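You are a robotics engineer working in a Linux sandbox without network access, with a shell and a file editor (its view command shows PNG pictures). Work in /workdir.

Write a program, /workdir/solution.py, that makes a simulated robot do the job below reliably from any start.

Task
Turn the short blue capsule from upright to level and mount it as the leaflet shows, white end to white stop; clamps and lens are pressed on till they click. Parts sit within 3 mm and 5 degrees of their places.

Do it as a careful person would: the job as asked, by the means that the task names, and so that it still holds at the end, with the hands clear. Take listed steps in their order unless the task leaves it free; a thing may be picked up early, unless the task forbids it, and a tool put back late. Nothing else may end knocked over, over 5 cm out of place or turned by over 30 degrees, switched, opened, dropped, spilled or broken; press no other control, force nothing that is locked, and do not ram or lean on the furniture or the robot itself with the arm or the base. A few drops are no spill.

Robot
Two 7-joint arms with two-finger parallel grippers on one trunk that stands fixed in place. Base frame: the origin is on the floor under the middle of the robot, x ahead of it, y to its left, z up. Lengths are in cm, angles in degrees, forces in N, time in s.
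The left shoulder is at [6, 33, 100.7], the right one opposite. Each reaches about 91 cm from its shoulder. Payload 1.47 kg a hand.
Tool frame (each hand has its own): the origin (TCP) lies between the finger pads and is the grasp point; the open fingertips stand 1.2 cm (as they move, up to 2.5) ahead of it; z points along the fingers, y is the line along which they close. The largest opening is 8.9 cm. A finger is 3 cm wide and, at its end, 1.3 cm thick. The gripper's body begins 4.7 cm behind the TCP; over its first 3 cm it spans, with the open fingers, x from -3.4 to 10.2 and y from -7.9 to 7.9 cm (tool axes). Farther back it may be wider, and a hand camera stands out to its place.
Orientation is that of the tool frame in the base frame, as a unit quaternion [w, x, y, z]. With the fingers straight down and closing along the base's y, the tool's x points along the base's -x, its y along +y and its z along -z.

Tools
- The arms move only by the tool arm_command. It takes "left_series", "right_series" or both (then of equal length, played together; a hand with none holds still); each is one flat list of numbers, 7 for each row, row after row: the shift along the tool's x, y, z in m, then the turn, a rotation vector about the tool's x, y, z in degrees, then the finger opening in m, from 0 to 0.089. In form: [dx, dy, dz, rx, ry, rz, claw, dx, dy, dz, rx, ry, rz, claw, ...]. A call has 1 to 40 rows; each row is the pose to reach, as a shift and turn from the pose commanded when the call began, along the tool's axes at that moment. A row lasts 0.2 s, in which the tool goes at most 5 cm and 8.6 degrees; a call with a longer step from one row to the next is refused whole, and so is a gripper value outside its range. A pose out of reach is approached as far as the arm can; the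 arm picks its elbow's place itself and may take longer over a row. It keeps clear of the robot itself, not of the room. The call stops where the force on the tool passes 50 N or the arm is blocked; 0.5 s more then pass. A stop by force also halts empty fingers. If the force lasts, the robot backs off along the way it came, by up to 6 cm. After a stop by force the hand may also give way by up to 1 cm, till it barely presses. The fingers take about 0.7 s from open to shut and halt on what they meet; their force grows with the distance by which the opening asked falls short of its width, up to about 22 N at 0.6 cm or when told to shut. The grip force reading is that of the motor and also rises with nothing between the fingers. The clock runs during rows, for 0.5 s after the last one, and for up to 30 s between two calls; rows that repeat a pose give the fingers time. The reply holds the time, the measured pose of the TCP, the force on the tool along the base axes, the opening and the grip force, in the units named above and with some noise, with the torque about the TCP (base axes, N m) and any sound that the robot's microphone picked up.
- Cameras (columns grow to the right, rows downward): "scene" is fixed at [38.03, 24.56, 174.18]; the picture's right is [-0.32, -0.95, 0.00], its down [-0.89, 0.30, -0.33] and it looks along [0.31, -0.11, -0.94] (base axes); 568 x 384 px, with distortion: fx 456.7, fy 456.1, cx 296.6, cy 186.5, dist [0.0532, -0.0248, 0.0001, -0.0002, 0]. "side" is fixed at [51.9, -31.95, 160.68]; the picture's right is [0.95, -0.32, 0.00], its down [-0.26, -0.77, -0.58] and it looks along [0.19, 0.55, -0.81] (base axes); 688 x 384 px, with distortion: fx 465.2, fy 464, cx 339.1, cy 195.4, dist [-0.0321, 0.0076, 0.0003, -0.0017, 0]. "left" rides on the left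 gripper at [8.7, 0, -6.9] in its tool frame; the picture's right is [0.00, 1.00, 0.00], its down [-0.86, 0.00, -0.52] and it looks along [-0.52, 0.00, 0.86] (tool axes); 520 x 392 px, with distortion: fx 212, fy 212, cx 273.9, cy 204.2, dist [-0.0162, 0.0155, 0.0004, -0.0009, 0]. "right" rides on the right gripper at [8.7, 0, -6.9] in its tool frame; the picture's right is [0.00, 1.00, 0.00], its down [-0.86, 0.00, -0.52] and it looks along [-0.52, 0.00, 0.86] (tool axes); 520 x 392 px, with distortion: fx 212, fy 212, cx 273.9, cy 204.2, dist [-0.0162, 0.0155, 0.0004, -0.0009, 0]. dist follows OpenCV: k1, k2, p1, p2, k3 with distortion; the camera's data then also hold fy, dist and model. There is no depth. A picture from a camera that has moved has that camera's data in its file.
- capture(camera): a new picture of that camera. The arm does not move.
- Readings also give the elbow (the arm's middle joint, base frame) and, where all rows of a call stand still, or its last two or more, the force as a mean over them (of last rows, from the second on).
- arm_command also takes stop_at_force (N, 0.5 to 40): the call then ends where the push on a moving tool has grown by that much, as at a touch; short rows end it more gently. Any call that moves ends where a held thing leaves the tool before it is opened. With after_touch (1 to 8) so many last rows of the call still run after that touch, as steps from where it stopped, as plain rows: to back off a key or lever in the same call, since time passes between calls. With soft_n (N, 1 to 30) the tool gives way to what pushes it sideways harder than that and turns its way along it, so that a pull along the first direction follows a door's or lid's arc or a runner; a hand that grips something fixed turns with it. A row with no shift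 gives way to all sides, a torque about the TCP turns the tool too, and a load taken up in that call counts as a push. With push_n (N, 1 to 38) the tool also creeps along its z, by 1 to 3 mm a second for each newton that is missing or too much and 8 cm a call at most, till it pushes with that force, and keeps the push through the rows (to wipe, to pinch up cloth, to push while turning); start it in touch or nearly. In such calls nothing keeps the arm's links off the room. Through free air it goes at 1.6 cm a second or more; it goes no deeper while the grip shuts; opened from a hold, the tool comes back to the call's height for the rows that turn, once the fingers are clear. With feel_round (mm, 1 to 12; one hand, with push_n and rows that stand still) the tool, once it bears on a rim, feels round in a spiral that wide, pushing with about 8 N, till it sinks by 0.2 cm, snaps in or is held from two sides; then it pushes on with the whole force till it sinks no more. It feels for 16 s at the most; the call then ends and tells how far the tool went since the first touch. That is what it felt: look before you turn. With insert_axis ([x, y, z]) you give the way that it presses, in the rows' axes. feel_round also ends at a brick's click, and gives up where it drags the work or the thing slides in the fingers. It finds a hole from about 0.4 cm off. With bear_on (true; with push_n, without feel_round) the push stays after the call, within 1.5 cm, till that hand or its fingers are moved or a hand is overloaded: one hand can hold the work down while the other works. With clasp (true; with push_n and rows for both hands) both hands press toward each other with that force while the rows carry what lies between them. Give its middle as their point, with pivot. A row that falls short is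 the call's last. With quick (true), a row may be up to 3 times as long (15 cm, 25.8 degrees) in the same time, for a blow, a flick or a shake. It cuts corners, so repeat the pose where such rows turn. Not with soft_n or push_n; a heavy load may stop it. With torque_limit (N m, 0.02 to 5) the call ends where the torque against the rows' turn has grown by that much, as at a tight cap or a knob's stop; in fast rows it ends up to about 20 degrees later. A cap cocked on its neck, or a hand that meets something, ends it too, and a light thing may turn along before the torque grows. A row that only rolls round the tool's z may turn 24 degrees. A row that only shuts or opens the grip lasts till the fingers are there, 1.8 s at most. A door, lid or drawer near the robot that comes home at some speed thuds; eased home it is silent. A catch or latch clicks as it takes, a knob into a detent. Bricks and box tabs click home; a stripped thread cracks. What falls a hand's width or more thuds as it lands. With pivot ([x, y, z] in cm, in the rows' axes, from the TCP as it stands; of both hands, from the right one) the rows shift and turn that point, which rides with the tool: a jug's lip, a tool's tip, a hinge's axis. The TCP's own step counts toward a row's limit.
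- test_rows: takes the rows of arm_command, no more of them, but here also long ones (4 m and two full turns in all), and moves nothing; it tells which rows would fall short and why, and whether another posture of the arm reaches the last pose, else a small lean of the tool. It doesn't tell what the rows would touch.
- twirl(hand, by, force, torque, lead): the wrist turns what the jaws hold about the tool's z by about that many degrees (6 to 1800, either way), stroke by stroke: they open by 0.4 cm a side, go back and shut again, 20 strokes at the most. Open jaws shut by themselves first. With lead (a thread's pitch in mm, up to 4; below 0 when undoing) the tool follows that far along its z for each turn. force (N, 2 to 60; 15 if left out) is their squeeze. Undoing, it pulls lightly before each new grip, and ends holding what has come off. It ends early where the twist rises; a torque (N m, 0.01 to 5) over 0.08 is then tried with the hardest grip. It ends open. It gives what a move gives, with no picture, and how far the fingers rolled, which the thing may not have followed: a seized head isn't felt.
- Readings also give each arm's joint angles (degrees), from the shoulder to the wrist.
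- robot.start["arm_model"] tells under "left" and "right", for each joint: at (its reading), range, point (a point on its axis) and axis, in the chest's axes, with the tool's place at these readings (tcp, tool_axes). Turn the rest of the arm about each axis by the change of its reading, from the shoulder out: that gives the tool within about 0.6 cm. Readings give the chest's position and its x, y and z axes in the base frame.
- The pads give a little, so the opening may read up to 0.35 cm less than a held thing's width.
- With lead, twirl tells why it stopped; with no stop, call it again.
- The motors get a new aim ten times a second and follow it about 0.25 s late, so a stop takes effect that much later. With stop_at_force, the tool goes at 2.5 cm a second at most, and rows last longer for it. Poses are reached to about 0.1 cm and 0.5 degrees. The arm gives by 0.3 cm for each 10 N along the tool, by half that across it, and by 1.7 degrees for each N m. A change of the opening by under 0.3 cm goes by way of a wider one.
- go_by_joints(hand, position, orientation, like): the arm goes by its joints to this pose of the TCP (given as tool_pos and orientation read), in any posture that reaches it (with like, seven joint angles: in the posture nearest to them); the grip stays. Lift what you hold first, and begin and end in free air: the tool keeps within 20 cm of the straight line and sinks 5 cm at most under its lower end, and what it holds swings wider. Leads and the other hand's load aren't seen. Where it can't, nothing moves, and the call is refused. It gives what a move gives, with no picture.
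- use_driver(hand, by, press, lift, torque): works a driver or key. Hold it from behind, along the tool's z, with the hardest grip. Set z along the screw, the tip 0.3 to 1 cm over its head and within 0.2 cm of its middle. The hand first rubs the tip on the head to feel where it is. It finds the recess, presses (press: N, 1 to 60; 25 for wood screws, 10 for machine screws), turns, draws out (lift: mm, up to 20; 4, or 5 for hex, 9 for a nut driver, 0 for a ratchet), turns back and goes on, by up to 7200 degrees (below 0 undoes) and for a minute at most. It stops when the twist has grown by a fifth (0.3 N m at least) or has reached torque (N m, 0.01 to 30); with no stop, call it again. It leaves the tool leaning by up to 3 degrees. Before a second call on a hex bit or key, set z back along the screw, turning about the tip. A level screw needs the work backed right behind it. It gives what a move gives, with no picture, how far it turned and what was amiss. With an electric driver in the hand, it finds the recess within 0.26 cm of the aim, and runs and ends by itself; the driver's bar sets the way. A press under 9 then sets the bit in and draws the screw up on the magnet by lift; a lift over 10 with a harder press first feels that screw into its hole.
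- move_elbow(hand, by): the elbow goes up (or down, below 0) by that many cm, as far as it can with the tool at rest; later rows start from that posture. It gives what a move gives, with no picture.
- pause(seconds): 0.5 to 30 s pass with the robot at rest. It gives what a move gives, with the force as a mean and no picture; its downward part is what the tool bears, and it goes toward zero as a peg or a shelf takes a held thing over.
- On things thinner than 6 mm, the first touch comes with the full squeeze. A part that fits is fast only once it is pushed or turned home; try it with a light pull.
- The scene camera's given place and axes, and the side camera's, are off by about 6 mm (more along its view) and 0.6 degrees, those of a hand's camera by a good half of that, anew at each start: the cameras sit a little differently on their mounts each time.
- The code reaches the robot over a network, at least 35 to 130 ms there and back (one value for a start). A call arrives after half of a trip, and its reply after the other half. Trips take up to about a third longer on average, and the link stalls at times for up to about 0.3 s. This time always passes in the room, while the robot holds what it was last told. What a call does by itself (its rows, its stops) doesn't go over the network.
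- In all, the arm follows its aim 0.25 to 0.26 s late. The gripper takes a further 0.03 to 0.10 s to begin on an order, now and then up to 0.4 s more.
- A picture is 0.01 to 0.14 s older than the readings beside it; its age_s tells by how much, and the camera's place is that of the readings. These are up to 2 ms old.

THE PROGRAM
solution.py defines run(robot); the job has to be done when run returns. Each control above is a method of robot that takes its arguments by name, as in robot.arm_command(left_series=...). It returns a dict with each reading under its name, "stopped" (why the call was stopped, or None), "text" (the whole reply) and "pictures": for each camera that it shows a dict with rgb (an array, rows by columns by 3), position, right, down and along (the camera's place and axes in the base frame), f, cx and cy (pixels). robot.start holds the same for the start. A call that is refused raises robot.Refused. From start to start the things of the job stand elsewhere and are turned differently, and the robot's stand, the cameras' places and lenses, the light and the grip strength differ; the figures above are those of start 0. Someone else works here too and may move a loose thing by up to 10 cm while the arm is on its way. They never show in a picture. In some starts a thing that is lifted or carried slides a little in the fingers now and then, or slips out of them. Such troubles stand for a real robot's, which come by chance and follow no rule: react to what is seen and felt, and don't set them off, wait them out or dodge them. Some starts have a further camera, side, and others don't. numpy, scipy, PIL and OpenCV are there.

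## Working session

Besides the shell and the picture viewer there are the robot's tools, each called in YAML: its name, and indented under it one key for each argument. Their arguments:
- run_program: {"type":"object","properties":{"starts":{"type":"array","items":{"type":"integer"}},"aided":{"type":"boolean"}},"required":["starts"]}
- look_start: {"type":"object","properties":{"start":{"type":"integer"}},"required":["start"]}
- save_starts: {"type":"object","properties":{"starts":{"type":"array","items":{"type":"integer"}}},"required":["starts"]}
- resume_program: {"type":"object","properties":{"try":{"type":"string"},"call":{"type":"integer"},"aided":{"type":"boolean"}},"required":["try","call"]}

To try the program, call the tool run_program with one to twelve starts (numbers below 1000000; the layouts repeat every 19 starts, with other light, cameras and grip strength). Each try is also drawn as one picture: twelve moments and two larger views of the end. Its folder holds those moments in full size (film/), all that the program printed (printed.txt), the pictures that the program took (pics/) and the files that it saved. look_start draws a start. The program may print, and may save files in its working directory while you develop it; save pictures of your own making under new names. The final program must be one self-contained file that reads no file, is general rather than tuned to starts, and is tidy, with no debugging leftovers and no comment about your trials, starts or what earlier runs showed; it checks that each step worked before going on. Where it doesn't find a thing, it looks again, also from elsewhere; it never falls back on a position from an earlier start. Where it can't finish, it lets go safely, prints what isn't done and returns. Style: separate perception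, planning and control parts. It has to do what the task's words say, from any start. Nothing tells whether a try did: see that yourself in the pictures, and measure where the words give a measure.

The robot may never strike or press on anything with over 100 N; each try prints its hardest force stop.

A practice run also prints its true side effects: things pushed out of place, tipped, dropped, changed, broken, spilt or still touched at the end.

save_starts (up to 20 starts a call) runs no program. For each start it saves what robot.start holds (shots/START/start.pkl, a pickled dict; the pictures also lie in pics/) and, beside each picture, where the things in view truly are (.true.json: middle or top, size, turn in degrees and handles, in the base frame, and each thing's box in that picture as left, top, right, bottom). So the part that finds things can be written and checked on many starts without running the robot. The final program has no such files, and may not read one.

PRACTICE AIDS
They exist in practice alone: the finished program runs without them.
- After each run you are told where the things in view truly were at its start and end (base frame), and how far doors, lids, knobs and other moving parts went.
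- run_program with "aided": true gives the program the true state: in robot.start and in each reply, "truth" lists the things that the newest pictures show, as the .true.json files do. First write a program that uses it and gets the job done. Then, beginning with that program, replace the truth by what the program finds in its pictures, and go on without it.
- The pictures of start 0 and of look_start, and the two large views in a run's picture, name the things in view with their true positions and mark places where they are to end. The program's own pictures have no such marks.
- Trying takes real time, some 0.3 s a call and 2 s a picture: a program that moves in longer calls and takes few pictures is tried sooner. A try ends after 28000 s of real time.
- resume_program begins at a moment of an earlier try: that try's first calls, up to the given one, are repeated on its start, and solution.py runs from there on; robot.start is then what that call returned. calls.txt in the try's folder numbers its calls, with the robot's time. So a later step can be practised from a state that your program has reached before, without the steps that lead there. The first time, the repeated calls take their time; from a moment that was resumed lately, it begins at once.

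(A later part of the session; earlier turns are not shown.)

```bash
cd /workdir/dev; cat p40_arm.py p45_plan.py p47_route.py p50_rig.py
```

```text
# ======================================================================
# Planning: the arm
# ======================================================================

class Arm:
    """The kinematics of one arm, from the shoulder out: z, y, z, y, z, y, z joints."""

    UPPER = np.array([5.25, 0, 29.3])
    FORE = np.array([-7.75, 0, 34.25])
    WRIST = np.array([-7.6, 0, 24.68])
    FLANGE = np.diag([-1.0, -1, 1])

    def __init__(self, hand, start):
        model = start.get("arm_model", {}).get(hand)
        self.side = 1 if hand == "left" else -1
        self.signs = np.array([-self.side, 1] * 3 + [-self.side])
        self.shoulder = np.array([6.0, 33.0 * self.side, 100.7])
        self.limits = np.array([(-175, 175), (-116, 118), (-175, 175), (-3, 181), (-175, 175),
                                (-95, 178), (-175, 175)], float)
        if model:
            self.shoulder = np.add(start["chest position"], model["point"][1])
            self.limits = np.array(model["range"], float)

    def frames(self, joints):
        """Elbow, wrist, forearm axes, tool position and tool axes, for rows of joint angles."""
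        q = np.radians(np.asarray(joints, float) * self.signs)
        r = [rotations(axis, q[..., k]) for k, axis in enumerate("zyzyzyz")]
        upper = r[0] @ r[1] @ r[2]
        fore = upper @ r[3]
        hand = fore @ r[4] @ r[5]
        elbow = self.shoulder + upper @ self.UPPER
        wrist = elbow + fore @ self.FORE
        return elbow, wrist, fore, wrist + hand @ self.WRIST, hand @ r[6] @ self.FLANGE

    def tool(self, joints):
        return pose(*self.frames(joints)[3:])

    def balls(self, joints):
        """Balls (x, y, z, radius) round the upper arm and the forearm, for rows of angles."""
        elbow, wrist, fore = self.frames(joints)[:3]
        bend = elbow + fore @ (self.FORE * (1, 0, 0))
        centres = ([self.shoulder + (elbow - self.shoulder) * k for k in (0.3, 0.65, 1)]
                   + [bend + (wrist - bend) * k + fore[..., 1] * bulge * self.side
                      for k, bulge in zip(np.linspace(0, 1, 6), (0, 0, 4, 7, 6, 2))])
        centres = np.stack(centres, -2)
        radii = np.broadcast_to([7.5, 7.5, 8, 7, 6.5, 6.5, 6, 6, 7], centres.shape[:-1])
        return np.concatenate([centres, radii[..., None]], -1)

    def postures(self, tool):
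        """Joint angles that put the tool at this pose, for steps of the last joint's angle."""
        q7 = np.radians(np.arange(-174, 175, 2.0))
        hand = tool[:3, :3] @ self.FLANGE @ rotations("z", -q7)
        span = tool[:3, 3] - hand @ self.WRIST - self.shoulder
        a, b = np.linalg.norm(self.UPPER), np.linalg.norm(self.FORE)
        bend = ((span ** 2).sum(1) - a * a - b * b) / (2 * a * b)
        q7, hand, span, bend = (v[np.abs(bend) < 1] for v in (q7, hand, span, bend))
        q4 = np.arctan2(*self.UPPER[::2]) - np.arctan2(*self.FORE[::2]) + np.arccos(bend)
        in_fore = rotations("y", -q4) @ self.UPPER + self.FORE
        in_hand = np.einsum("nji,nj->ni", hand, span)
        slope = in_fore[:, 2] / np.hypot(in_hand[:, 0], in_hand[:, 2])
        q7, hand, q4, in_fore, in_hand, slope = (
            v[np.abs(slope) < 1] for v in (q7, hand, q4, in_fore, in_hand, slope))
        found = []
        for branch in BOTH:
            q6 = branch * np.arccos(slope) - np.arctan2(in_hand[:, 0], in_hand[:, 2])
            turned = np.einsum("nij,nj->ni", rotations("y", q6), in_hand)
            q5 = np.arctan2(in_fore[:, 1], in_fore[:, 0]) - np.arctan2(turned[:, 1], turned[:, 0])
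            upper = hand @ rotations("y", -q6) @ rotations("z", -q5) @ rotations("y", -q4)
            for s in BOTH:
                q1 = np.arctan2(s * upper[:, 1, 2], s * upper[:, 0, 2])
                q2 = s * np.arccos(np.clip(upper[:, 2, 2], -1, 1))
                q3 = np.arctan2(s * upper[:, 2, 1], -s * upper[:, 2, 0])
                found.append(np.stack([q1, q2, q3, q4, q5, q6, q7], 1))
        joints = (np.degrees(np.concatenate(found)) * self.signs + 180) % 360 - 180
        return joints[self.slack(joints).min(1) > 4]

    def track(self, joints, tool):
        """Rows of postures, changed as little as a nearby tool pose needs; and what they miss by."""
        nudges = np.r_[np.zeros((1, 7)), np.eye(7) * 0.01]
        for _ in range(4):
            position, axes = self.frames(joints[:, None] + nudges)[3:]
            twist = np.cross(axes, tool[:3, :3], axis=-2).sum(-1) * 15
            errors = np.concatenate([tool[:3, 3] - position, twist], -1)
            slopes = (errors[:, :1] - errors[:, 1:]) / 0.01
            steps = np.linalg.solve(slopes.swapaxes(1, 2) @ slopes + np.eye(6) * 1e-3,
                                    errors[:, 0, :, None])
            joints = joints + np.clip(slopes @ steps, -15, 15)[..., 0]
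        return joints, np.linalg.norm(errors[:, 0], axis=1)

    def slack(self, joints):
        return np.minimum(joints - self.limits[:, 0], self.limits[:, 1] - joints)

    def strain(self, joints):
        """How awkward postures are: near a limit, stretched out, twisted or bent back."""
        return ((ramp(self.slack(joints), 25, 0) ** 2).sum(-1) * 2
                + ramp(joints[..., 3], 65, 30) ** 2 * 5 + ramp(joints[..., 5], -50, -80) * 2
                + (joints[..., 2] / 45) ** 2 + (joints[..., 4] / 130) ** 2)


# ======================================================================
# Planning: grasps, routes and paths
# ======================================================================

BACK = 6.0          # the straight way in to a grasp and out of it
HEADROOM = 10.5     # over the bench, for whatever travels
BERTH = 9.0         # kept from loose parts where there is a choice
PARKED = np.array([-45.0, -15, 0, 115, 0, 80, 0])     # either arm, swung out of the way


def moved_balls(balls, position, axes):
    """Balls given in the tool frame, for rows of tool positions and axes."""
    centres = position[:, None] + np.einsum("nij,kj->nki", axes, balls[:, :3])
    return np.concatenate([centres, np.broadcast_to(balls[:, 3:], centres.shape[:2] + (1,))], -1)


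class Obstacles:
    """The bench top, the robot's mast and other arm, and a box round each solid."""

    def __init__(self, placed, other_arm):
        boxes = [(p @ pose(solid.centre), solid.half_size) for shape, p in placed
                 for solid in shape.solids] + [(shift(-2, 0, 120), (9, 7, 50))]
        self.centres = np.array([frame[:3, 3] for frame, _ in boxes])
        self.axes = np.array([frame[:3, :3] for frame, _ in boxes])
        self.halves = np.array([half for _, half in boxes])
        self.other_arm = other_arm

    def clearance(self, balls, bench=True):
        """For each row of balls, how far they keep from everything."""
        centres, radii = balls[..., :3], balls[..., 3]
        low, high = centres.min((0, 1)) - 12, centres.max((0, 1)) + 12
        size = np.linalg.norm(self.halves, axis=1, keepdims=True)
        least = centres[..., 2] - BENCH if bench else np.full(radii.shape, 99.0)
        for k in np.flatnonzero(((self.centres + size > low) & (self.centres - size < high)).all(1)):
            outside = np.maximum(np.abs((centres - self.centres[k]) @ self.axes[k]) - self.halves[k], 0)
            least = np.minimum(least, np.sqrt((outside ** 2).sum(-1)))
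        for ball in self.other_arm:
            if ((ball[:3] + ball[3] > low) & (ball[:3] - ball[3] < high)).all():
                least = np.minimum(least, np.linalg.norm(centres - ball[:3], axis=-1) - ball[3] - 2)
        return (least - radii).min(1)


@dataclass
class Stop:
    """Where and how a hand takes or leaves a part."""
    hand: str
    grasp: Grasp
    part: np.ndarray        # the part's pose there
    above: np.ndarray       # the tool over it, high enough to travel with the part
    clear: np.ndarray       # the empty tool, drawn back and high enough to travel
    joints: dict            # a posture for each of these two
    cost: float


@dataclass
class Route:
    thing: Thing
    take: Stop
    leave: Stop
    cost: float
    seat: np.ndarray = None     # None where the part is only set down, for a new grasp


def cheapest(options):
    return min(filter(None, options), key=lambda option: option.cost, default=None)


class Planner:
    """Chooses postures and paths that reach and touch nothing."""

    def __init__(self, start, bench):
        self.arms = {hand: Arm(hand, start) for hand in HANDS}
        self.bench = bench

    def cover(self, hand, joints):
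        """Balls that cover an arm and its hand."""
        arm, joints = self.arms[hand], np.array([joints], float)
        balls = np.concatenate(hand_balls(WIDE_OPEN))
        return np.r_[arm.balls(joints)[0], moved_balls(balls, *arm.frames(joints)[3:])[0]]

    @staticmethod
    def lowest(tool, opening=4.0):
        """The height of the lowest point of a hand."""
        balls = np.concatenate(hand_balls(opening))
        return (apply(tool, balls[:, :3])[:, 2] - balls[:, 3]).min()

    def obstacles(self, hand, but=(), other_joints=PARKED, berth=0):
        balls, placed = self.cover(other_hand(hand), other_joints), self.bench.placed(but)
        for part in self.bench.loose() if berth else ():
            if part.pose is not None:
                corners = apply(part.pose, part.kind.shape.corners)
                spans = zip(corners.min(0) - (berth, berth, 0), corners.max(0) + (berth, berth, 0))
                placed.append((Shape([Solid(grid(*spans))], grain=10), np.eye(4)))
        return Obstacles(placed, balls[balls[:, 3] > 1])

    def follow(self, hand, tool, further, obstacles):
        """The easiest posture for a tool pose, and on from it to further ones: (cost, postures).

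        None if the arm has no such postures that touch nothing.
        """
        arm, body = self.arms[hand], hand_balls(WIDE_OPEN)[1][:-4]
        postures = arm.postures(tool)
        postures = postures[np.argsort(arm.strain(postures))[:75:5]]
        if not len(postures):
            return None
        tracks = [arm.track(postures, other) for other in further]
        runs = np.stack([postures] + [joints for joints, _ in tracks], 1)
        every = runs.reshape(-1, 7)
        links, own = arm.balls(every), moved_balls(body, *arm.frames(every)[3:])
        apart = np.linalg.norm(links[:, :, None, :3] - own[:, None, :, :3], axis=-1)
        good = (apart - links[:, :, None, 3] - own[:, None, :, 3]).min((1, 2)) > 0
        good &= (obstacles.clearance(links) > 1.5) & (arm.slack(every).min(1) > 3)
        good = np.all([*good.reshape(runs.shape[:2]).T, *(miss < 0.3 for _, miss in tracks)], 0)
        swing = np.abs(runs - runs[:, :1]).max((1, 2))
        costs = np.where(good, arm.strain(runs).max(1) + ramp(swing, 30, 60) * 3, np.inf)
        return (costs.min(), runs[costs.argmin()]) if good.any() else None

    @staticmethod
    def room(grasp, tools, obstacles):
        """How far the hand's body, and its fingers, keep from things on the way through tools."""
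        fingers, body = hand_balls(grasp.opening)
        way = np.concatenate([np.linspace(a[:3, 3], b[:3, 3], 4) for a, b in zip(tools, tools[1:])])
        axes = np.broadcast_to(tools[0][:3, :3], (len(way), 3, 3))
        return [obstacles.clearance(moved_balls(balls, way, axes)).min()
                for balls in (body, np.r_[fingers, hand_balls(grasp.width)[0]])]

    def fits(self, hand, grasp, thing, part):
        """Whether there is still room for a grasp, now that its part is known better."""
        contact = part @ grasp.tool
        tools = (contact @ shift(z=-BACK), contact)
        return min(self.room(grasp, tools, self.obstacles(hand, [thing]))) > -0.05

    def stop(self, hand, kind, grasp, part, obstacles):
        """The Stop for this grasp on a part at this pose, or None if the arm can't make it."""
        contact = part @ grasp.tool
        if contact[2, 2] > 0.05 or self.lowest(contact, grasp.width) < BENCH:
            return None
        back, heights = contact @ shift(z=-BACK), apply(part, kind.shape.corners)[:, 2]
        rise = max(BENCH + HEADROOM, heights.max() + 2) - self.lowest(back)
        clear = shift(z=max(rise, 0)) @ back
        above = shift(z=max(BENCH + HEADROOM - heights.min(), kind.hover + 3)) @ contact
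        wide, tight = self.room(grasp, (above, contact, back, clear), obstacles)
        found = wide > 0.4 and tight > 0.08 and self.follow(hand, contact, (above, clear), obstacles)
        if not found:
            return None
        cost, (_, over, drawn_back) = found
        cost += 2 * ramp(wide, 2, 0.4) + ramp(tight, 0.4, 0.08)
        return Stop(hand, grasp, part, above, clear, dict(above=over, clear=drawn_back), cost)

    def best_stop(self, hand, kind, grasp, part, obstacles):
        return cheapest(self.stop(hand, kind, grasp, part @ s, obstacles) for s in kind.symmetries)

    def footing(self, grasp, spot):
        """A spot on the bench, raised a little where the fingers reach below the part's foot."""
        lack = BENCH + 0.2 - self.lowest(spot @ grasp.tool, grasp.width)
        return shift(z=lack) @ spot if 0.1 < lack < 1.0 else spot

    def resting_places(self, thing):
        """Free points of the bench to set a part down at, the handiest first."""
        size = np.ptp(thing.kind.shape.corners, axis=0).max() / 2
        spots = grid(np.arange(57.0 + size / 3, 72, 3), np.arange(-33, 34, 3), [BENCH])
        balls = np.c_[spots + (0, 0, 3), np.zeros(len(spots))][:, None]
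        room = Obstacles(self.bench.placed([thing]), ()).clearance(balls, bench=False) - size
        order = np.argsort((spots[:, 0] - 55) / 4 + np.abs(spots[:, 1]) / 6 + 4 * ramp(room, 8, 2))
        chosen = []
        for spot in spots[order[room[order] > 2]]:
            if len(chosen) < 6 and all(np.linalg.norm(spot - other) > 7 for other in chosen):
                chosen.append(spot)
        return chosen

    def lookout(self, target, distance, slant, swing=0.0):
        """A (hand, posture) from which a hand's camera has a good view of target, or None.

        The line of sight leans by slant, and comes from the robot's side but for the swing.
        """
        options = []
        for hand in HANDS:
            obstacles = self.obstacles(hand, berth=BERTH)
            x, y, _ = target - self.arms[hand].shoulder
            for aside, roll, farther in itertools.product((0, 25, -25), (0, 80, -80, 150, -150), (0, 7)):
                # The target is to show above the fingers, 17 degrees off the tool's z.
                heading = np.degrees(np.arctan2(y, x)) + aside + swing
                tool = (pose(target) @ turn("z", heading) @ turn("y", -slant) @ DOWN @ turn("z", roll)
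                        @ shift(z=-distance - farther) @ turn("y", 17) @ pose(-CAMERA[:3, 3]))
                balls = moved_balls(np.concatenate(hand_balls(WIDE_OPEN)), tool[None, :3, 3],
                                    tool[None, :3, :3])
                found = obstacles.clearance(balls)[0] > 3 and self.follow(hand, tool, (), obstacles)
                if found:
                    folded = ramp(found[1][0, 3], 125, 160) + ramp(found[1][0, 5], 10, -40)
                    cost = found[0] + folded + abs(aside) / 30 + farther / 5 + abs(y) / 30
                    options.append((cost + abs(roll) / 300, hand, found[1][0]))
        return min(options, key=lambda option: option[0])[1:] if options else None

    def passable(self, hand, joints, target, load):
        """Whether a short straight move from this posture arrives and touches nothing."""
        arm, obstacles = self.arms[hand], self.obstacles(hand)
        (goal,), (miss,) = arm.track(joints[None], target)
        way, balls = np.linspace(joints, goal, 6), np.r_[hand_balls(WIDE_OPEN)[1], load]
        balls = np.concatenate([moved_balls(balls, *arm.frames(way)[3:]), arm.balls(way)], 1)
        return miss < 0.3 and arm.slack(goal).min() > 3 and obstacles.clearance(balls).min() > 1

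    def paths(self, hand, start, goal, load=np.zeros((0, 4)), other_joints=PARKED, berth=BERTH):
        """Paths from start to goal, the best first, each as the postures to pass on the way.

        Load is balls round a held part. Loose parts get a wide berth: they may be moved.
        """
        arm = self.arms[hand]
        obstacles = self.obstacles(hand, other_joints=other_joints, berth=berth)
        fingers, body = hand_balls(WIDE_OPEN)
        balls = np.r_[fingers[::3], body, load]

        def clearances(joints):
            tool = moved_balls(balls, *arm.frames(joints)[3:])
            return obstacles.clearance(np.concatenate([tool, arm.balls(joints)], 1))

        nodes = [np.array(start, float), np.array(goal, float)]
        ends = clearances(np.array(nodes))
        for joints in nodes[:2]:
            raised, tool = joints, arm.tool(joints)
            inward = unit((arm.shoulder - tool[:3, 3]) * (1, 1, 0))
            for rise in (8, 18):
                raised = arm.track(raised[None], pose(inward * rise / 2 + (0, 0, rise)) @ tool)[0][0]
                nodes.append(raised)
            nodes.append(np.r_[joints[0] + joints[2], -20, 0, 100, 0, 80, joints[6]])
        nodes[2:] = [node for node in nodes[2:] if arm.slack(node).min() > 2]

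        @functools.lru_cache(maxsize=None)
        def length(a, b):
            """Of the leg between two nodes; it counts more the closer it comes to things."""
            steps = int(np.abs(nodes[b] - nodes[a]).max() / 4) + 3
            room, part = clearances(np.linspace(nodes[a], nodes[b], steps)), np.linspace(0, 1, steps)
            wanted = np.minimum(ends[0] - 0.5 + 6 * part if a == 0 else 4, 4)
            wanted = np.minimum(ends[1] - 0.5 + 6 * (1 - part) if b == 1 else 4, wanted)
            short = max((wanted - room).max(), 0)
            if (room < np.minimum(wanted, 1.5)).any():
                return np.inf
            return 30 + np.linalg.norm(nodes[b] - nodes[a]) + 150 * short

        ways = [(0, *between, 1) for count in range(4)
                for between in itertools.permutations(range(2, len(nodes)), count)]
        lengths = [sum(map(length, way, way[1:])) for way in ways]
        if berth and min(lengths) == np.inf:
            return self.paths(hand, start, goal, load, other_joints, 0)
        return [[nodes[k] for k in ways[n][1:]] for n in np.argsort(lengths) if lengths[n] < np.inf]
class Router:
    """Chooses the hand and grasp that bring a part to a seat, or at least nearer to one.

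    Where no one grasp serves both ends, the part is set down in between and grasped anew.
    Shunned counts how often each (hand, grasp) has failed.
    """

    RELAY = 4.0     # the cost of setting down in between

    def __init__(self, planner, thing, shunned):
        self.planner, self.thing, self.kind, self.shunned = planner, thing, thing.kind, shunned
        self.obstacles = {hand: planner.obstacles(hand, [thing]) for hand in HANDS}
        self.places = planner.resting_places(thing)

    def price(self, stop):
        return stop.cost + stop.grasp.cost / 2 + self.shunned[stop.hand, stop.grasp]

    def stop(self, hand, grasp, part):
        return self.planner.best_stop(hand, self.kind, grasp, part, self.obstacles[hand])

    def stops(self, grasps, part):
        """The Stops of both hands with these grasps on the part at a pose, the best first."""
        stops = [self.stop(hand, grasp, part) for hand in HANDS for grasp in grasps]
        return sorted(filter(None, stops), key=self.price)

    def serves(self, grasp, rest):
        """Whether a grasp keeps the hand off the bench with the part in this rest."""
        spots = [self.planner.footing(grasp, shift(z=BENCH) @ rest @ s) for s in self.kind.symmetries]
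        return any((spot @ grasp.tool)[2, 2] < 0.05
                   and self.planner.lowest(spot @ grasp.tool, grasp.width) > BENCH + 0.08
                   for spot in spots)

    def link(self, stops, spot):
        """The best Route from one of these Stops to a spot on the bench, or None."""
        pairs = [(stop, self.stop(stop.hand, stop.grasp, self.planner.footing(stop.grasp, spot)))
                 for stop in stops]
        return cheapest(Route(self.thing, a, b, self.price(a) + b.cost) for a, b in pairs if b)

    def relays(self, takes, leaves, rests, to_beat=np.inf):
        """Routes to those spots on the bench from which one of the leaves can be reached."""
        routes = []
        for rest in rests:
            firsts, seconds = ([s for s in stops if self.serves(s.grasp, rest)][:5]
                               for stops in (takes, leaves))
            if not firsts or not seconds:
                continue
            least = self.price(firsts[0]) + self.price(seconds[0]) + self.RELAY
            spots = [pose(place) @ turned for place in self.places
                     for turned in self.kind.turns(rest, 30)]
            for spot in spots if least + 1 < to_beat else ():
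                first = self.link(firsts, spot)
                second = first and self.link(seconds, spot)
                if second:
                    routes.append(replace(first, cost=first.cost + second.cost + self.RELAY))
                    to_beat = min(to_beat, routes[-1].cost)
                    if to_beat < least + 2.5:
                        break
        return routes

    def route(self):
        """The best Route, or None."""
        planner, thing, kind = self.planner, self.thing, self.kind
        takes = self.stops(kind.grasps + kind.rescues * thing.fallen, thing.pose)
        seats = [(seat, stop) for seat in planner.bench.free_seats(kind)
                 for stop in self.stops(kind.grasps, planner.bench.bracket.pose @ seat)]
        routes = [Route(thing, take, leave, self.price(take) + self.price(leave), seat)
                  for take in takes for seat, leave in seats
                  if take.hand == leave.hand and take.grasp is leave.grasp]
        leaves = sorted((stop for _, stop in seats), key=self.price)
        routes += self.relays(takes, leaves, kind.rests, cheapest(routes).cost if routes else np.inf)
        if not routes and thing.fallen and self.places:     # first lay it down a handier way round
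            spots = [pose(self.places[0]) @ turned for turned in kind.turns(kind.rests[-1], 90)]
            leaves = [self.stop(hand, grasp, planner.footing(grasp, spot))
                      for hand in HANDS for grasp in kind.rescues for spot in spots]
            leaves = {(stop.hand, stop.grasp): stop for stop in leaves if stop}.values()
            routes = self.relays(takes, sorted(leaves, key=self.price), kind.falls)
        for route in sorted(routes, key=lambda route: route.cost)[:12]:
            if planner.paths(route.take.hand, PARKED, route.take.joints["clear"]):
                return route
        return None
# ======================================================================
# Control: the robot's calls
# ======================================================================

class Rig:
    """The robot's moves and readings, in terms of poses."""

    def __init__(self, robot):
        self.robot, self.readings = robot, dict(robot.start)
        self.aims = {hand: self.tool(hand) for hand in HANDS}      # the poses last commanded
        self.claws = dict.fromkeys(HANDS, WIDE_OPEN)
        self.force = np.zeros(3)    # on the tool that was last commanded
        self.clicked = False

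    def tool(self, hand):
        w, x, y, z = self.readings[f"{hand}_orientation"]
        return pose(self.readings[f"{hand}_tool_pos"], Rotation.from_quat([x, y, z, w]).as_matrix())

    def joints(self, hand):
        return np.array(self.readings[f"{hand}_joint angles"], float)

    def width(self, hand):
        return self.readings[f"{hand}_gripper_width"]

    def call(self, hand, aim, control, /, **arguments):
        """Make a call that ends at aim if all goes well; gives why it was stopped, or None."""
        reply = control(**arguments)
        self.readings.update(reply)
        self.force = np.array(reply.get(f"{hand}_mean force", reply[f"{hand}_wrist_force"]), float)
        self.clicked |= any(word in str(reply.get("heard")) for word in ("snap", "click"))
        arrived = not reply["stopped"] and near(aim, self.tool(hand), 0.35, 1.5)
        self.aims[hand] = aim if arrived else self.tool(hand)
        return reply["stopped"]

    def play(self, hand, twists, **options):
        """Rows of twists from the pose last commanded."""
        rows = [[*twist[:3] / 100, *twist[3:], self.claws[hand] / 100] for twist in twists]
        options[f"{hand}_series"] = np.ravel(rows).tolist()
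        aim = self.aims[hand] @ from_twist(twists[-1])
        return self.call(hand, aim, self.robot.arm_command, **options)

    def move(self, hand, target, step=2.0, rest=1, **options):
        """Go straight to a pose, by about step in each row, and rest there for some rows."""
        twist = to_twist(inverse(self.aims[hand]) @ target)
        rows = max(np.linalg.norm(twist[:3]) / step, np.linalg.norm(twist[3:]) / 4)
        parts = np.linspace(0, np.pi, min(int(rows), 33) + 3)[1:]
        return self.play(hand, np.outer([*(1 - np.cos(parts)) / 2] + [1] * rest, twist), **options)

    def rise(self, hand, height):
        """Shift the tool up a little, whatever it bears on, and read the force there."""
        self.move(hand, shift(z=height) @ self.aims[hand], 0.3, rest=4)

    def grip(self, hand, opening):
        self.claws[hand] = opening
        self.play(hand, np.zeros((1, 6)))

    def push(self, hand, force, rows=10, **options):
        """Push straight down with a force; the push stays on."""
        down = (-self.aims[hand][2, :3]).tolist()
        stopped = self.play(hand, np.zeros((rows, 6)), push_n=force, insert_axis=down, **options)
        self.aims[hand] = self.tool(hand)
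        return stopped

    def feel(self, hand):
        """The mean force on the tool at rest."""
        self.play(hand, np.zeros((4, 6)))
        return self.force

    def swing(self, hand, arm, goal):
        """Go to a posture along a straight line in the joints, in short legs."""
        start = self.joints(hand)
        legs = int((np.abs(goal - start) / ([45] * 6 + [110])).max()) + 1
        for joints in np.linspace(start, goal, legs + 1)[1:]:
            tool = arm.tool(joints)
            x, y, z, w = Rotation.from_matrix(tool[:3, :3]).as_quat().tolist()
            stopped = self.call(hand, tool, self.robot.go_by_joints, hand=hand,
                                position=tool[:3, 3].tolist(), orientation=[w, x, y, z],
                                like=joints.tolist())
            if stopped:
                return stopped
        return None

    def picture(self, camera):
        return self.robot.capture(camera=camera)["pictures"][camera]
```

```bash
cd /workdir/dev; cat p55_skills.py p60_job.py
```

```text
# ======================================================================
# Control: looking, taking and placing
# ======================================================================

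FEELING_PATTERN = [(0, 0)] + [(r * np.cos(a), r * np.sin(a)) for r, count in ((0.17, 6), (0.33, 9))
                              for a in np.arange(count) * 2.4]


@dataclass
class Load:
    """A part in a hand."""
    thing: Thing
    grasp: Grasp    # as it really lies in the fingers

    @property
    def grip(self):
        return inverse(self.grasp.tool)

    @grip.setter
    def grip(self, p):
        self.grasp = replace(self.grasp, tool=inverse(p))

    def balls(self):
        points = apply(self.grip, self.thing.kind.shape.skin[::8])
        return np.c_[points, np.full(len(points), 0.3)]


class Worker:
    """The skills of the robot; each checks its outcome and raises Trouble if that is bad."""

    def __init__(self, robot):
        self.rig, self.bench = Rig(robot), Bench()
        self.planner = Planner(robot.start, self.bench)
        self.fixed_cameras = [c for c in ("scene", "side") if c in robot.start["pictures"]]
        self.mounts = {hand: [] for hand in HANDS}      # measurements of how its camera sits
        self.loads = dict.fromkeys(HANDS)

    # ---------- looking ----------

    def look(self, camera):
        """A View from a camera, knowing what of the robot is in its way."""
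        view = View(self.rig.picture(camera))
        view.arms = np.concatenate([self.planner.cover(hand, self.rig.joints(hand))
                                    for hand in HANDS if hand != camera])
        if camera in HANDS:
            opening, load = round(self.rig.width(camera), 1), self.loads[camera]
            view.tool = self.rig.tool(camera)
            view.own = [(finger_shape(opening), view.tool), (palm_shape(opening), view.tool)]
            mounts = self.mounts[camera]
            if load:
                view.own.append((load.thing.kind.shape, view.tool @ load.grip))
            elif len(mounts) < 7:
                twist, support = fit_mount(view, opening)
                mounts += [twist] * int(support > 0.7)
            if mounts:
                view.pose = view.tool @ CAMERA @ from_twist(np.median(mounts, axis=0))
        return view

    def overview(self):
        """Views from the fixed cameras, with both arms out of the way."""
        for hand in HANDS:
            self.park(hand)
        views = [self.look(camera) for camera in self.fixed_cameras]
        for view in views if self.bench.bracket.seen_close else ():
            self.bench.align(view)
        return views

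    def looks_at(self, target, distance, angles):
        """Views of a target from the hands' cameras, for each (slant, swing) that is in reach."""
        for slant, swing in angles:
            lookout = self.planner.lookout(target, distance, slant, swing)
            if lookout:
                hand, joints = lookout
                self.travel(hand, joints)
                self.rig.move(hand, self.rig.aims[hand])
                yield self.look(hand)

    def scan(self):
        """Lists of views of the bench: from the fixed cameras, then piece by piece from above."""
        yield self.overview()
        for x, y in ((64, 0), (64, 32), (64, -32), (80, 25), (80, -25)):
            for view in self.looks_at(np.array([x, y, BENCH]), 42, [(15, 0)]):
                yield [view]

    def inspect(self, thing):
        """Measure a thing from close by, from other sides too if need be."""
        slant = 45 if thing.middle[2] > BENCH + 6 else 20
        for view in self.looks_at(thing.middle, 27, [(slant, 0), (40, 50), (40, -50)]):
            if self.bench.measure(view, thing):
                return
        thing.forget()
        raise Trouble(f"the {thing.kind.name} does not show from close by")

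    def examine(self, part, place):
        """Look for a part near a place from three sides; tells whether it was found."""
        views = list(self.looks_at(place, 31, [(10, 0), (42, 65), (42, -65)]))
        if len(views) < 3:
            views += self.looks_at(place, 31, [(42, 0)])
        if views and gap(pose(place), self.bench.bracket.pose)[0] < 22:
            self.bench.locate(views[0], self.bench.bracket, 4.0)
        return len(views) > 1 and self.bench.examine(views, part, place)

    def track_down(self, part):
        """Find a part that is lost, however it lies."""
        for k, views in enumerate(self.scan()):
            part.pose = self.bench.sighting(views, part)    # for now, to keep clear of it
            if part.pose is not None and self.examine(part, part.middle):
                return
            part.forget()
            if k == 0 and self.examine(part, self.bench.bracket.middle):
                return
        raise Trouble(f"the {part.kind.name} is nowhere to be seen")

    def watch(self, hand, thing):
        """Take a new picture and measure in it the hand's load, if any, and a thing on the bench."""
        view, load = self.look(hand), self.loads[hand]
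        if load:
            kind = load.thing.kind
            grip, support = fit_grip(view, kind, load.grip, self.rig.width(hand))
            if support > 0.4:
                load.grip = grip
                view.own[2] = (kind.shape, view.tool @ grip)
        if thing and not self.bench.locate(view, thing):
            thing.forget()
            raise Trouble(f"the {thing.kind.name} is no longer where it was")
        return view

    # ---------- moving ----------

    def check(self, hand, stopped=None):
        """Raise Trouble if the hand has lost its load or a move was cut short."""
        load = self.loads[hand]
        if load and self.rig.width(hand) < load.grasp.width - 0.8:
            self.loads[hand] = None
            for _ in range(2):      # a call that notices the loss ends early
                self.rig.grip(hand, load.grasp.opening)
            raise Trouble(f"the {load.thing.kind.name} slipped out of the fingers")
        if stopped:
            raise Trouble(f"the {hand} arm was stopped: {stopped}")

    def go(self, hand, target, step=2.0, **options):
        """A straight move that has to arrive."""
        self.check(hand, self.rig.move(hand, target, step, **options))
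        if not near(self.rig.tool(hand), target, 0.6, 2.5):
            raise Trouble(f"the {hand} arm does not reach its aim")

    def travel(self, hand, goal):
        """Go through free air to a posture, once the other arm is out of the way."""
        if goal is not PARKED:
            self.park(other_hand(hand))
        load = self.loads[hand].balls() if self.loads[hand] else np.zeros((0, 4))
        for attempt in range(4):
            paths = self.planner.paths(hand, self.rig.joints(hand), goal, load,
                                       self.rig.joints(other_hand(hand)))
            if len(paths) <= attempt:
                break
            try:
                for joints in paths[attempt]:
                    self.check(hand, self.rig.swing(hand, self.planner.arms[hand], joints))
                return
            except self.rig.robot.Refused:
                continue
        raise Trouble(f"the {hand} arm has no free path")

    def park(self, hand):
        if np.abs(self.rig.joints(hand) - PARKED)[:6].max() > 12:
            self.travel(hand, PARKED)

    def draw_back(self, hand):
        """Take an open hand straight out from among the things, and up."""
        tool = self.rig.aims[hand]
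        if self.planner.lowest(tool) < BENCH + HEADROOM:
            tool = tool @ shift(z=-BACK)
            self.rig.move(hand, tool, 1.0)
        tall = any(p.pose is None or p.pose[2, 3] > BENCH + 6 for p in self.bench.loose(CAPSULE))
        lack = BENCH + (19 if tall else HEADROOM) - self.planner.lowest(tool)
        if lack > 0.3:
            self.rig.move(hand, shift(z=lack) @ tool)

    # ---------- taking ----------

    def take(self, thing, stop):
        """Grasp a part, with a new look at each step on the way in."""
        hand, grasp, kind = stop.hand, stop.grasp, thing.kind
        self.travel(hand, stop.joints["clear"])
        self.rig.grip(hand, grasp.opening)
        self.go(hand, stop.clear)
        self.bench.measure_neighbours(self.watch(hand, thing), thing)
        height = stop.clear[2, 3] - (stop.part @ grasp.tool @ shift(z=-BACK))[2, 3]
        steps = [(h, BACK) for h in np.linspace(height, 0, int(height / 5 + 0.7) + 1)[1:]]
        for rise, back in steps + [(0, 3), (0, 0)]:
            part = thing.nearest(stop.part)
            if not near(part, stop.part, 2.5, 15) or not self.planner.fits(hand, grasp, thing, part):
                raise Moved(f"the {kind.name} is not where the grasp was planned")
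            target = shift(z=rise) @ part @ grasp.tool @ shift(z=-back)
            self.go(hand, target, 0.5, stop_at_force=6)
            if back:
                self.watch(hand, thing)
        grip = inverse(self.rig.tool(hand)) @ thing.nearest(stop.part)
        self.rig.grip(hand, 0)
        if abs(self.rig.width(hand) - grasp.width) > 0.6:
            self.rig.grip(hand, grasp.opening)
            thing.forget()
            raise Trouble(f"the fingers did not close on the {kind.name}")
        self.loads[hand] = Load(thing, replace(grasp, tool=inverse(between_pads(grip, grasp))))
        thing.forget()

    def lift(self, hand):
        """Raise the load straight up, high enough to travel, and see how it lies in the fingers."""
        load, tool = self.loads[hand], self.rig.aims[hand]
        lack = BENCH + HEADROOM - apply(tool @ load.grip, load.thing.kind.shape.corners)[:, 2].min()
        if lack > 0.3:
            self.go(hand, shift(z=lack) @ tool, 1.0)
            self.watch(hand, None)

    # ---------- placing ----------

    def bring(self, hand, part):
        """Carry the load to high over a pose that it is to take; gives the Stop there."""
        self.lift(hand)
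        load, obstacles = self.loads[hand], self.planner.obstacles(hand)
        kind = load.thing.kind
        stop = (self.planner.stop(hand, kind, load.grasp, part, obstacles)
                or self.planner.best_stop(hand, kind, load.grasp, part, obstacles))
        if stop is None:
            raise Trouble(f"the {kind.name} can't be put there as it is held")
        if not near(self.rig.tool(hand), stop.above, 4, 15):
            self.travel(hand, stop.joints["above"])
        self.go(hand, stop.above)
        return stop

    def lower(self, hand, target, force):
        """Lower the tool to a pose till its load touches; gives how far over it that was."""
        self.rig.move(hand, shift(z=-0.8) @ target, force / 12, stop_at_force=force)
        self.check(hand)
        return self.rig.tool(hand)[2, 3] - target[2, 3]

    def ease(self, hand, tare):
        """Take the push or pull off the load."""
        for _ in range(4):
            force = (self.rig.force - tare)[2]
            if abs(force) < 2:
                break
            self.rig.rise(hand, force / 25)

    def holds(self, hand, tare):
        """Whether the load stays where it is under a light pull; if not, it ends a little up."""
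        start = self.rig.tool(hand)[2, 3]
        self.ease(hand, tare)
        for _ in range(5):
            self.rig.rise(hand, 0.22)
            if (self.rig.force - tare)[2] < -2.6:
                self.rig.move(hand, shift(z=start - self.rig.aims[hand][2, 3]) @ self.rig.aims[hand])
                return True
            if self.rig.tool(hand)[2, 3] > start + 0.55:
                break
        return False

    def press(self, hand, target, tare):
        """Press a load that is in its guides home; tells whether it sits."""
        kind = self.loads[hand].thing.kind
        for force in (kind.touch + 3, kind.touch * 2 + 5) if kind.clicks else (7,):
            if not self.rig.clicked:
                self.check(hand, self.rig.push(hand, force, 8))
        if kind.clicks:
            return self.holds(hand, tare)
        return abs(self.rig.tool(hand)[2, 3] - target[2, 3]) < 0.5

    def seat(self, hand, target):
        """Feel the load into its seat from just over it; tells whether it sits.

        A lead-in pushes the load toward the seat; on a flat rim, spots round about are tried.
        """
        kind = self.loads[hand].thing.kind
        tare, self.rig.clicked = self.rig.feel(hand), False
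        spots, aim, pressed = iter(FEELING_PATTERN), target, 0
        for _ in FEELING_PATTERN:
            short = self.lower(hand, aim, kind.touch)
            if short > kind.entry and kind is not LENS and not self.rig.clicked:
                self.check(hand, self.rig.push(hand, kind.touch, 5))
                short = self.rig.tool(hand)[2, 3] - target[2, 3]
            aside, here = (self.rig.force - tare) * (1, 1, 0), self.rig.tool(hand)
            if self.rig.clicked or -0.65 < short <= kind.entry:
                if self.press(hand, target, tare):
                    self.ease(hand, tare)
                    return True
                pressed += 1
            if short <= -0.65 or pressed > 1:
                break
            if np.linalg.norm(aside) > 1.8 and kind is not LENS:
                off = (here[:3, 3] - target[:3, 3]) * (1, 1, 0) + 0.15 * unit(aside)
                aim = target = pose(off) @ target
            else:
                aim = pose((*next(spots), 0)) @ target
            height = max(short, kind.entry) + 0.7
            self.rig.move(hand, shift(z=height - short) @ here, 0.3)
            self.rig.move(hand, shift(z=height) @ aim, 0.3)
        return False

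    def let_go(self, hand):
        self.rig.grip(hand, self.loads[hand].grasp.opening)
        self.loads[hand] = None
        self.draw_back(hand)

    def peek(self, hand):
        """Measure the bracket from beside a load that hides it from straight above."""
        above, load = self.rig.aims[hand], self.loads[hand].balls()
        sides = [above @ shift(y=y) for y in (11, -11, 8, -8)]
        sides = [p for p in sides if self.planner.passable(hand, self.rig.joints(hand), p, load)]
        for side in sides[:2]:
            self.go(hand, side, 3.0)
            view = self.watch(hand, None)
            self.go(hand, above, 3.0)
            if self.bench.locate(view, self.bench.bracket):
                return
        raise Trouble("the bracket does not show beside the load")

    def mount(self, hand, seat, planned):
        """Put the load into its seat on the bracket; planned is its pose there as it was routed."""
        load, bracket = self.loads[hand], self.bench.bracket
        part, kind = load.thing, load.thing.kind
        in_sight = None if kind is CAPSULE else bracket

        def aim():
            return Thing(kind, bracket.pose @ seat).nearest(planned)

        def line_up():
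            """Bring the load to just over its seat; tells whether that stayed where it was."""
            if in_sight:
                self.watch(hand, bracket)
            else:
                self.peek(hand)
            for height in (kind.hover + 2.5, kind.hover, kind.hover)[0 if in_sight else 2:]:
                if not near(aim(), planned, 2.5, 12):
                    return False
                self.go(hand, shift(z=height) @ aim() @ load.grasp.tool)
                self.watch(hand, in_sight)
            if near(aim(), planned, 2.5, 12):
                self.go(hand, shift(z=kind.hover) @ aim() @ load.grasp.tool)
            return near(aim(), planned, 2.5, 12)

        here = self.rig.tool(hand)
        seated = near(here @ load.grip, aim(), 0.7, 6) and self.seat(hand, here)
        for _ in range(3):
            if not seated:
                planned = self.bring(hand, aim()).part
                seated = line_up() and self.seat(hand, aim() @ load.grasp.tool)
        if not seated:
            raise Trouble(f"the {kind.name} does not go into its seat")
        self.let_go(hand)
        self.confirm(hand, part, seat)

    def confirm(self, hand, part, seat):
        """Count a part as mounted if a picture shows it in its seat."""
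        bracket = self.bench.bracket
        part.pose = bracket.pose @ seat
        further = self.looks_at(part.middle, 27, [(25, 0), (40, 50), (40, -50)])
        for view in itertools.chain([self.look(hand)], further):
            self.bench.locate(view, bracket, 4.0)
            if self.bench.shows_seated(view, part, seat):
                return self.bench.set_seat(part, seat)
        part.forget()
        raise Trouble(f"the {part.kind.name} does not show in its seat")

    def set_down(self, hand, spot):
        """Put the load down on the bench and leave it there."""
        self.lift(hand)
        load = self.loads[hand]
        part = load.thing
        spot = self.bring(hand, self.planner.footing(load.grasp, spot)).part
        self.watch(hand, None)
        self.go(hand, shift(z=2) @ spot @ load.grasp.tool)
        self.lower(hand, spot @ load.grasp.tool, 3)
        part.pose = shift(z=BENCH - apply(spot, part.kind.shape.corners)[:, 2].min()) @ spot
        self.let_go(hand)

    def put_aside(self, hand):
        """Set the load down on any free spot that the hand reaches."""
        self.lift(hand)
        load, obstacles = self.loads[hand], self.planner.obstacles(hand)
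        kind = load.thing.kind
        for rest, place in itertools.product(kind.rests + kind.falls,
                                             self.planner.resting_places(load.thing)):
            spots = [self.planner.footing(load.grasp, pose(place) @ turned)
                     for turned in kind.turns(rest, 30)]
            stop = cheapest(self.planner.best_stop(hand, kind, load.grasp, spot, obstacles)
                            for spot in spots)
            if stop and stop.cost < 4:
                return self.set_down(hand, stop.part)
        raise Trouble(f"there is no place to put the {kind.name} down")

    def give_up(self, hand):
        """Lower the load straight down till it bears on something, and let it go there."""
        load, tool = self.loads[hand], self.rig.tool(hand)
        height = apply(tool @ load.grip, load.thing.kind.shape.corners)[:, 2].min() - BENCH
        self.lower(hand, shift(z=-height) @ tool, 4)
        self.let_go(hand)
# ======================================================================
# The job
# ======================================================================

class Job:
    """The leaflet's steps in their order, each tried again when it goes wrong."""

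    STEPS = (CAPSULE, CLAMP, CLAMP, LENS)
    TRIES = 14      # for each step; setting a part down for a new grasp counts as one

    def __init__(self, robot):
        self.worker = Worker(robot)
        self.bench, self.planner = self.worker.bench, self.worker.planner
        self.shunned = collections.Counter()    # failures of each (hand, grasp)
        self.surveyed = False

    def find(self, kind):
        """Make sure of where the bracket and the loose parts of a kind are."""
        worker, bench, bracket = self.worker, self.bench, self.bench.bracket
        if bracket.pose is None:
            for views in worker.scan():
                bench.survey(views, [bracket] + bench.parts * (not self.surveyed))
                self.surveyed = True
                if bracket.pose is not None:
                    break
            else:
                raise Trouble("the bracket is nowhere to be seen")
        if not bracket.seen_close:
            worker.inspect(bracket)
        for part in bench.loose(kind) * 2:      # finding one clamp can put the other in doubt
            if part.pose is None:
                worker.track_down(part)
            if kind.white_end and not part.seen_close:
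                worker.inspect(part)

    def choose(self, kind):
        """The best route for a part of this kind; one that has fallen comes first."""
        parts = [part for part in self.bench.loose(kind) if part.pose is not None]
        for group in ([p for p in parts if p.fallen], [p for p in parts if not p.fallen]):
            route = cheapest(Router(self.planner, part, self.shunned).route() for part in group)
            if route:
                return route
        for part in parts:
            part.forget()
        raise Trouble(f"no way leads from the {kind.name} to its seat")

    def advance(self, kind):
        """Bring one part of this kind to its seat, or a step nearer to it."""
        self.find(kind)
        route = self.choose(kind)
        hand = route.take.hand
        try:
            self.worker.take(route.thing, route.take)
            if route.seat is None:
                self.worker.set_down(hand, route.leave.part)
            else:
                self.worker.mount(hand, route.seat, route.leave.part)
        except Trouble as trouble:
            self.shunned[hand, route.take.grasp] += not isinstance(trouble, Moved)
            raise

    def attempt(self, action, *arguments):
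        """Do something that may fail; tells whether it worked."""
        try:
            action(*arguments)
        except (Trouble, self.worker.rig.robot.Refused) as trouble:
            print(f"Trouble: {trouble}.")
            return False
        return True

    def clear_hands(self):
        """Get both hands empty and clear of the things."""
        worker = self.worker
        for hand in HANDS:
            for release in (worker.put_aside, worker.put_aside, worker.give_up):
                if worker.loads[hand]:
                    self.attempt(release, hand)
            self.attempt(worker.draw_back, hand)

    def step(self, kind):
        """Mount one part of this kind; tells whether that was done."""
        count = len(self.bench.loose(kind))
        for _ in range(self.TRIES):
            if not self.attempt(self.advance, kind):
                self.clear_hands()
            if len(self.bench.loose(kind)) < count:
                return True
        return False

    def run(self):
        self.clear_hands()
        done = all(self.step(kind) for kind in self.STEPS)
        for hand in HANDS:
            self.attempt(self.worker.park, hand)
        if done:
            print("Done: capsule, both clamps and lens are mounted.")
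        else:
            print("Not mounted:", ", ".join(part.kind.name for part in self.bench.loose()))


def run(robot):
    Job(robot).run()
```

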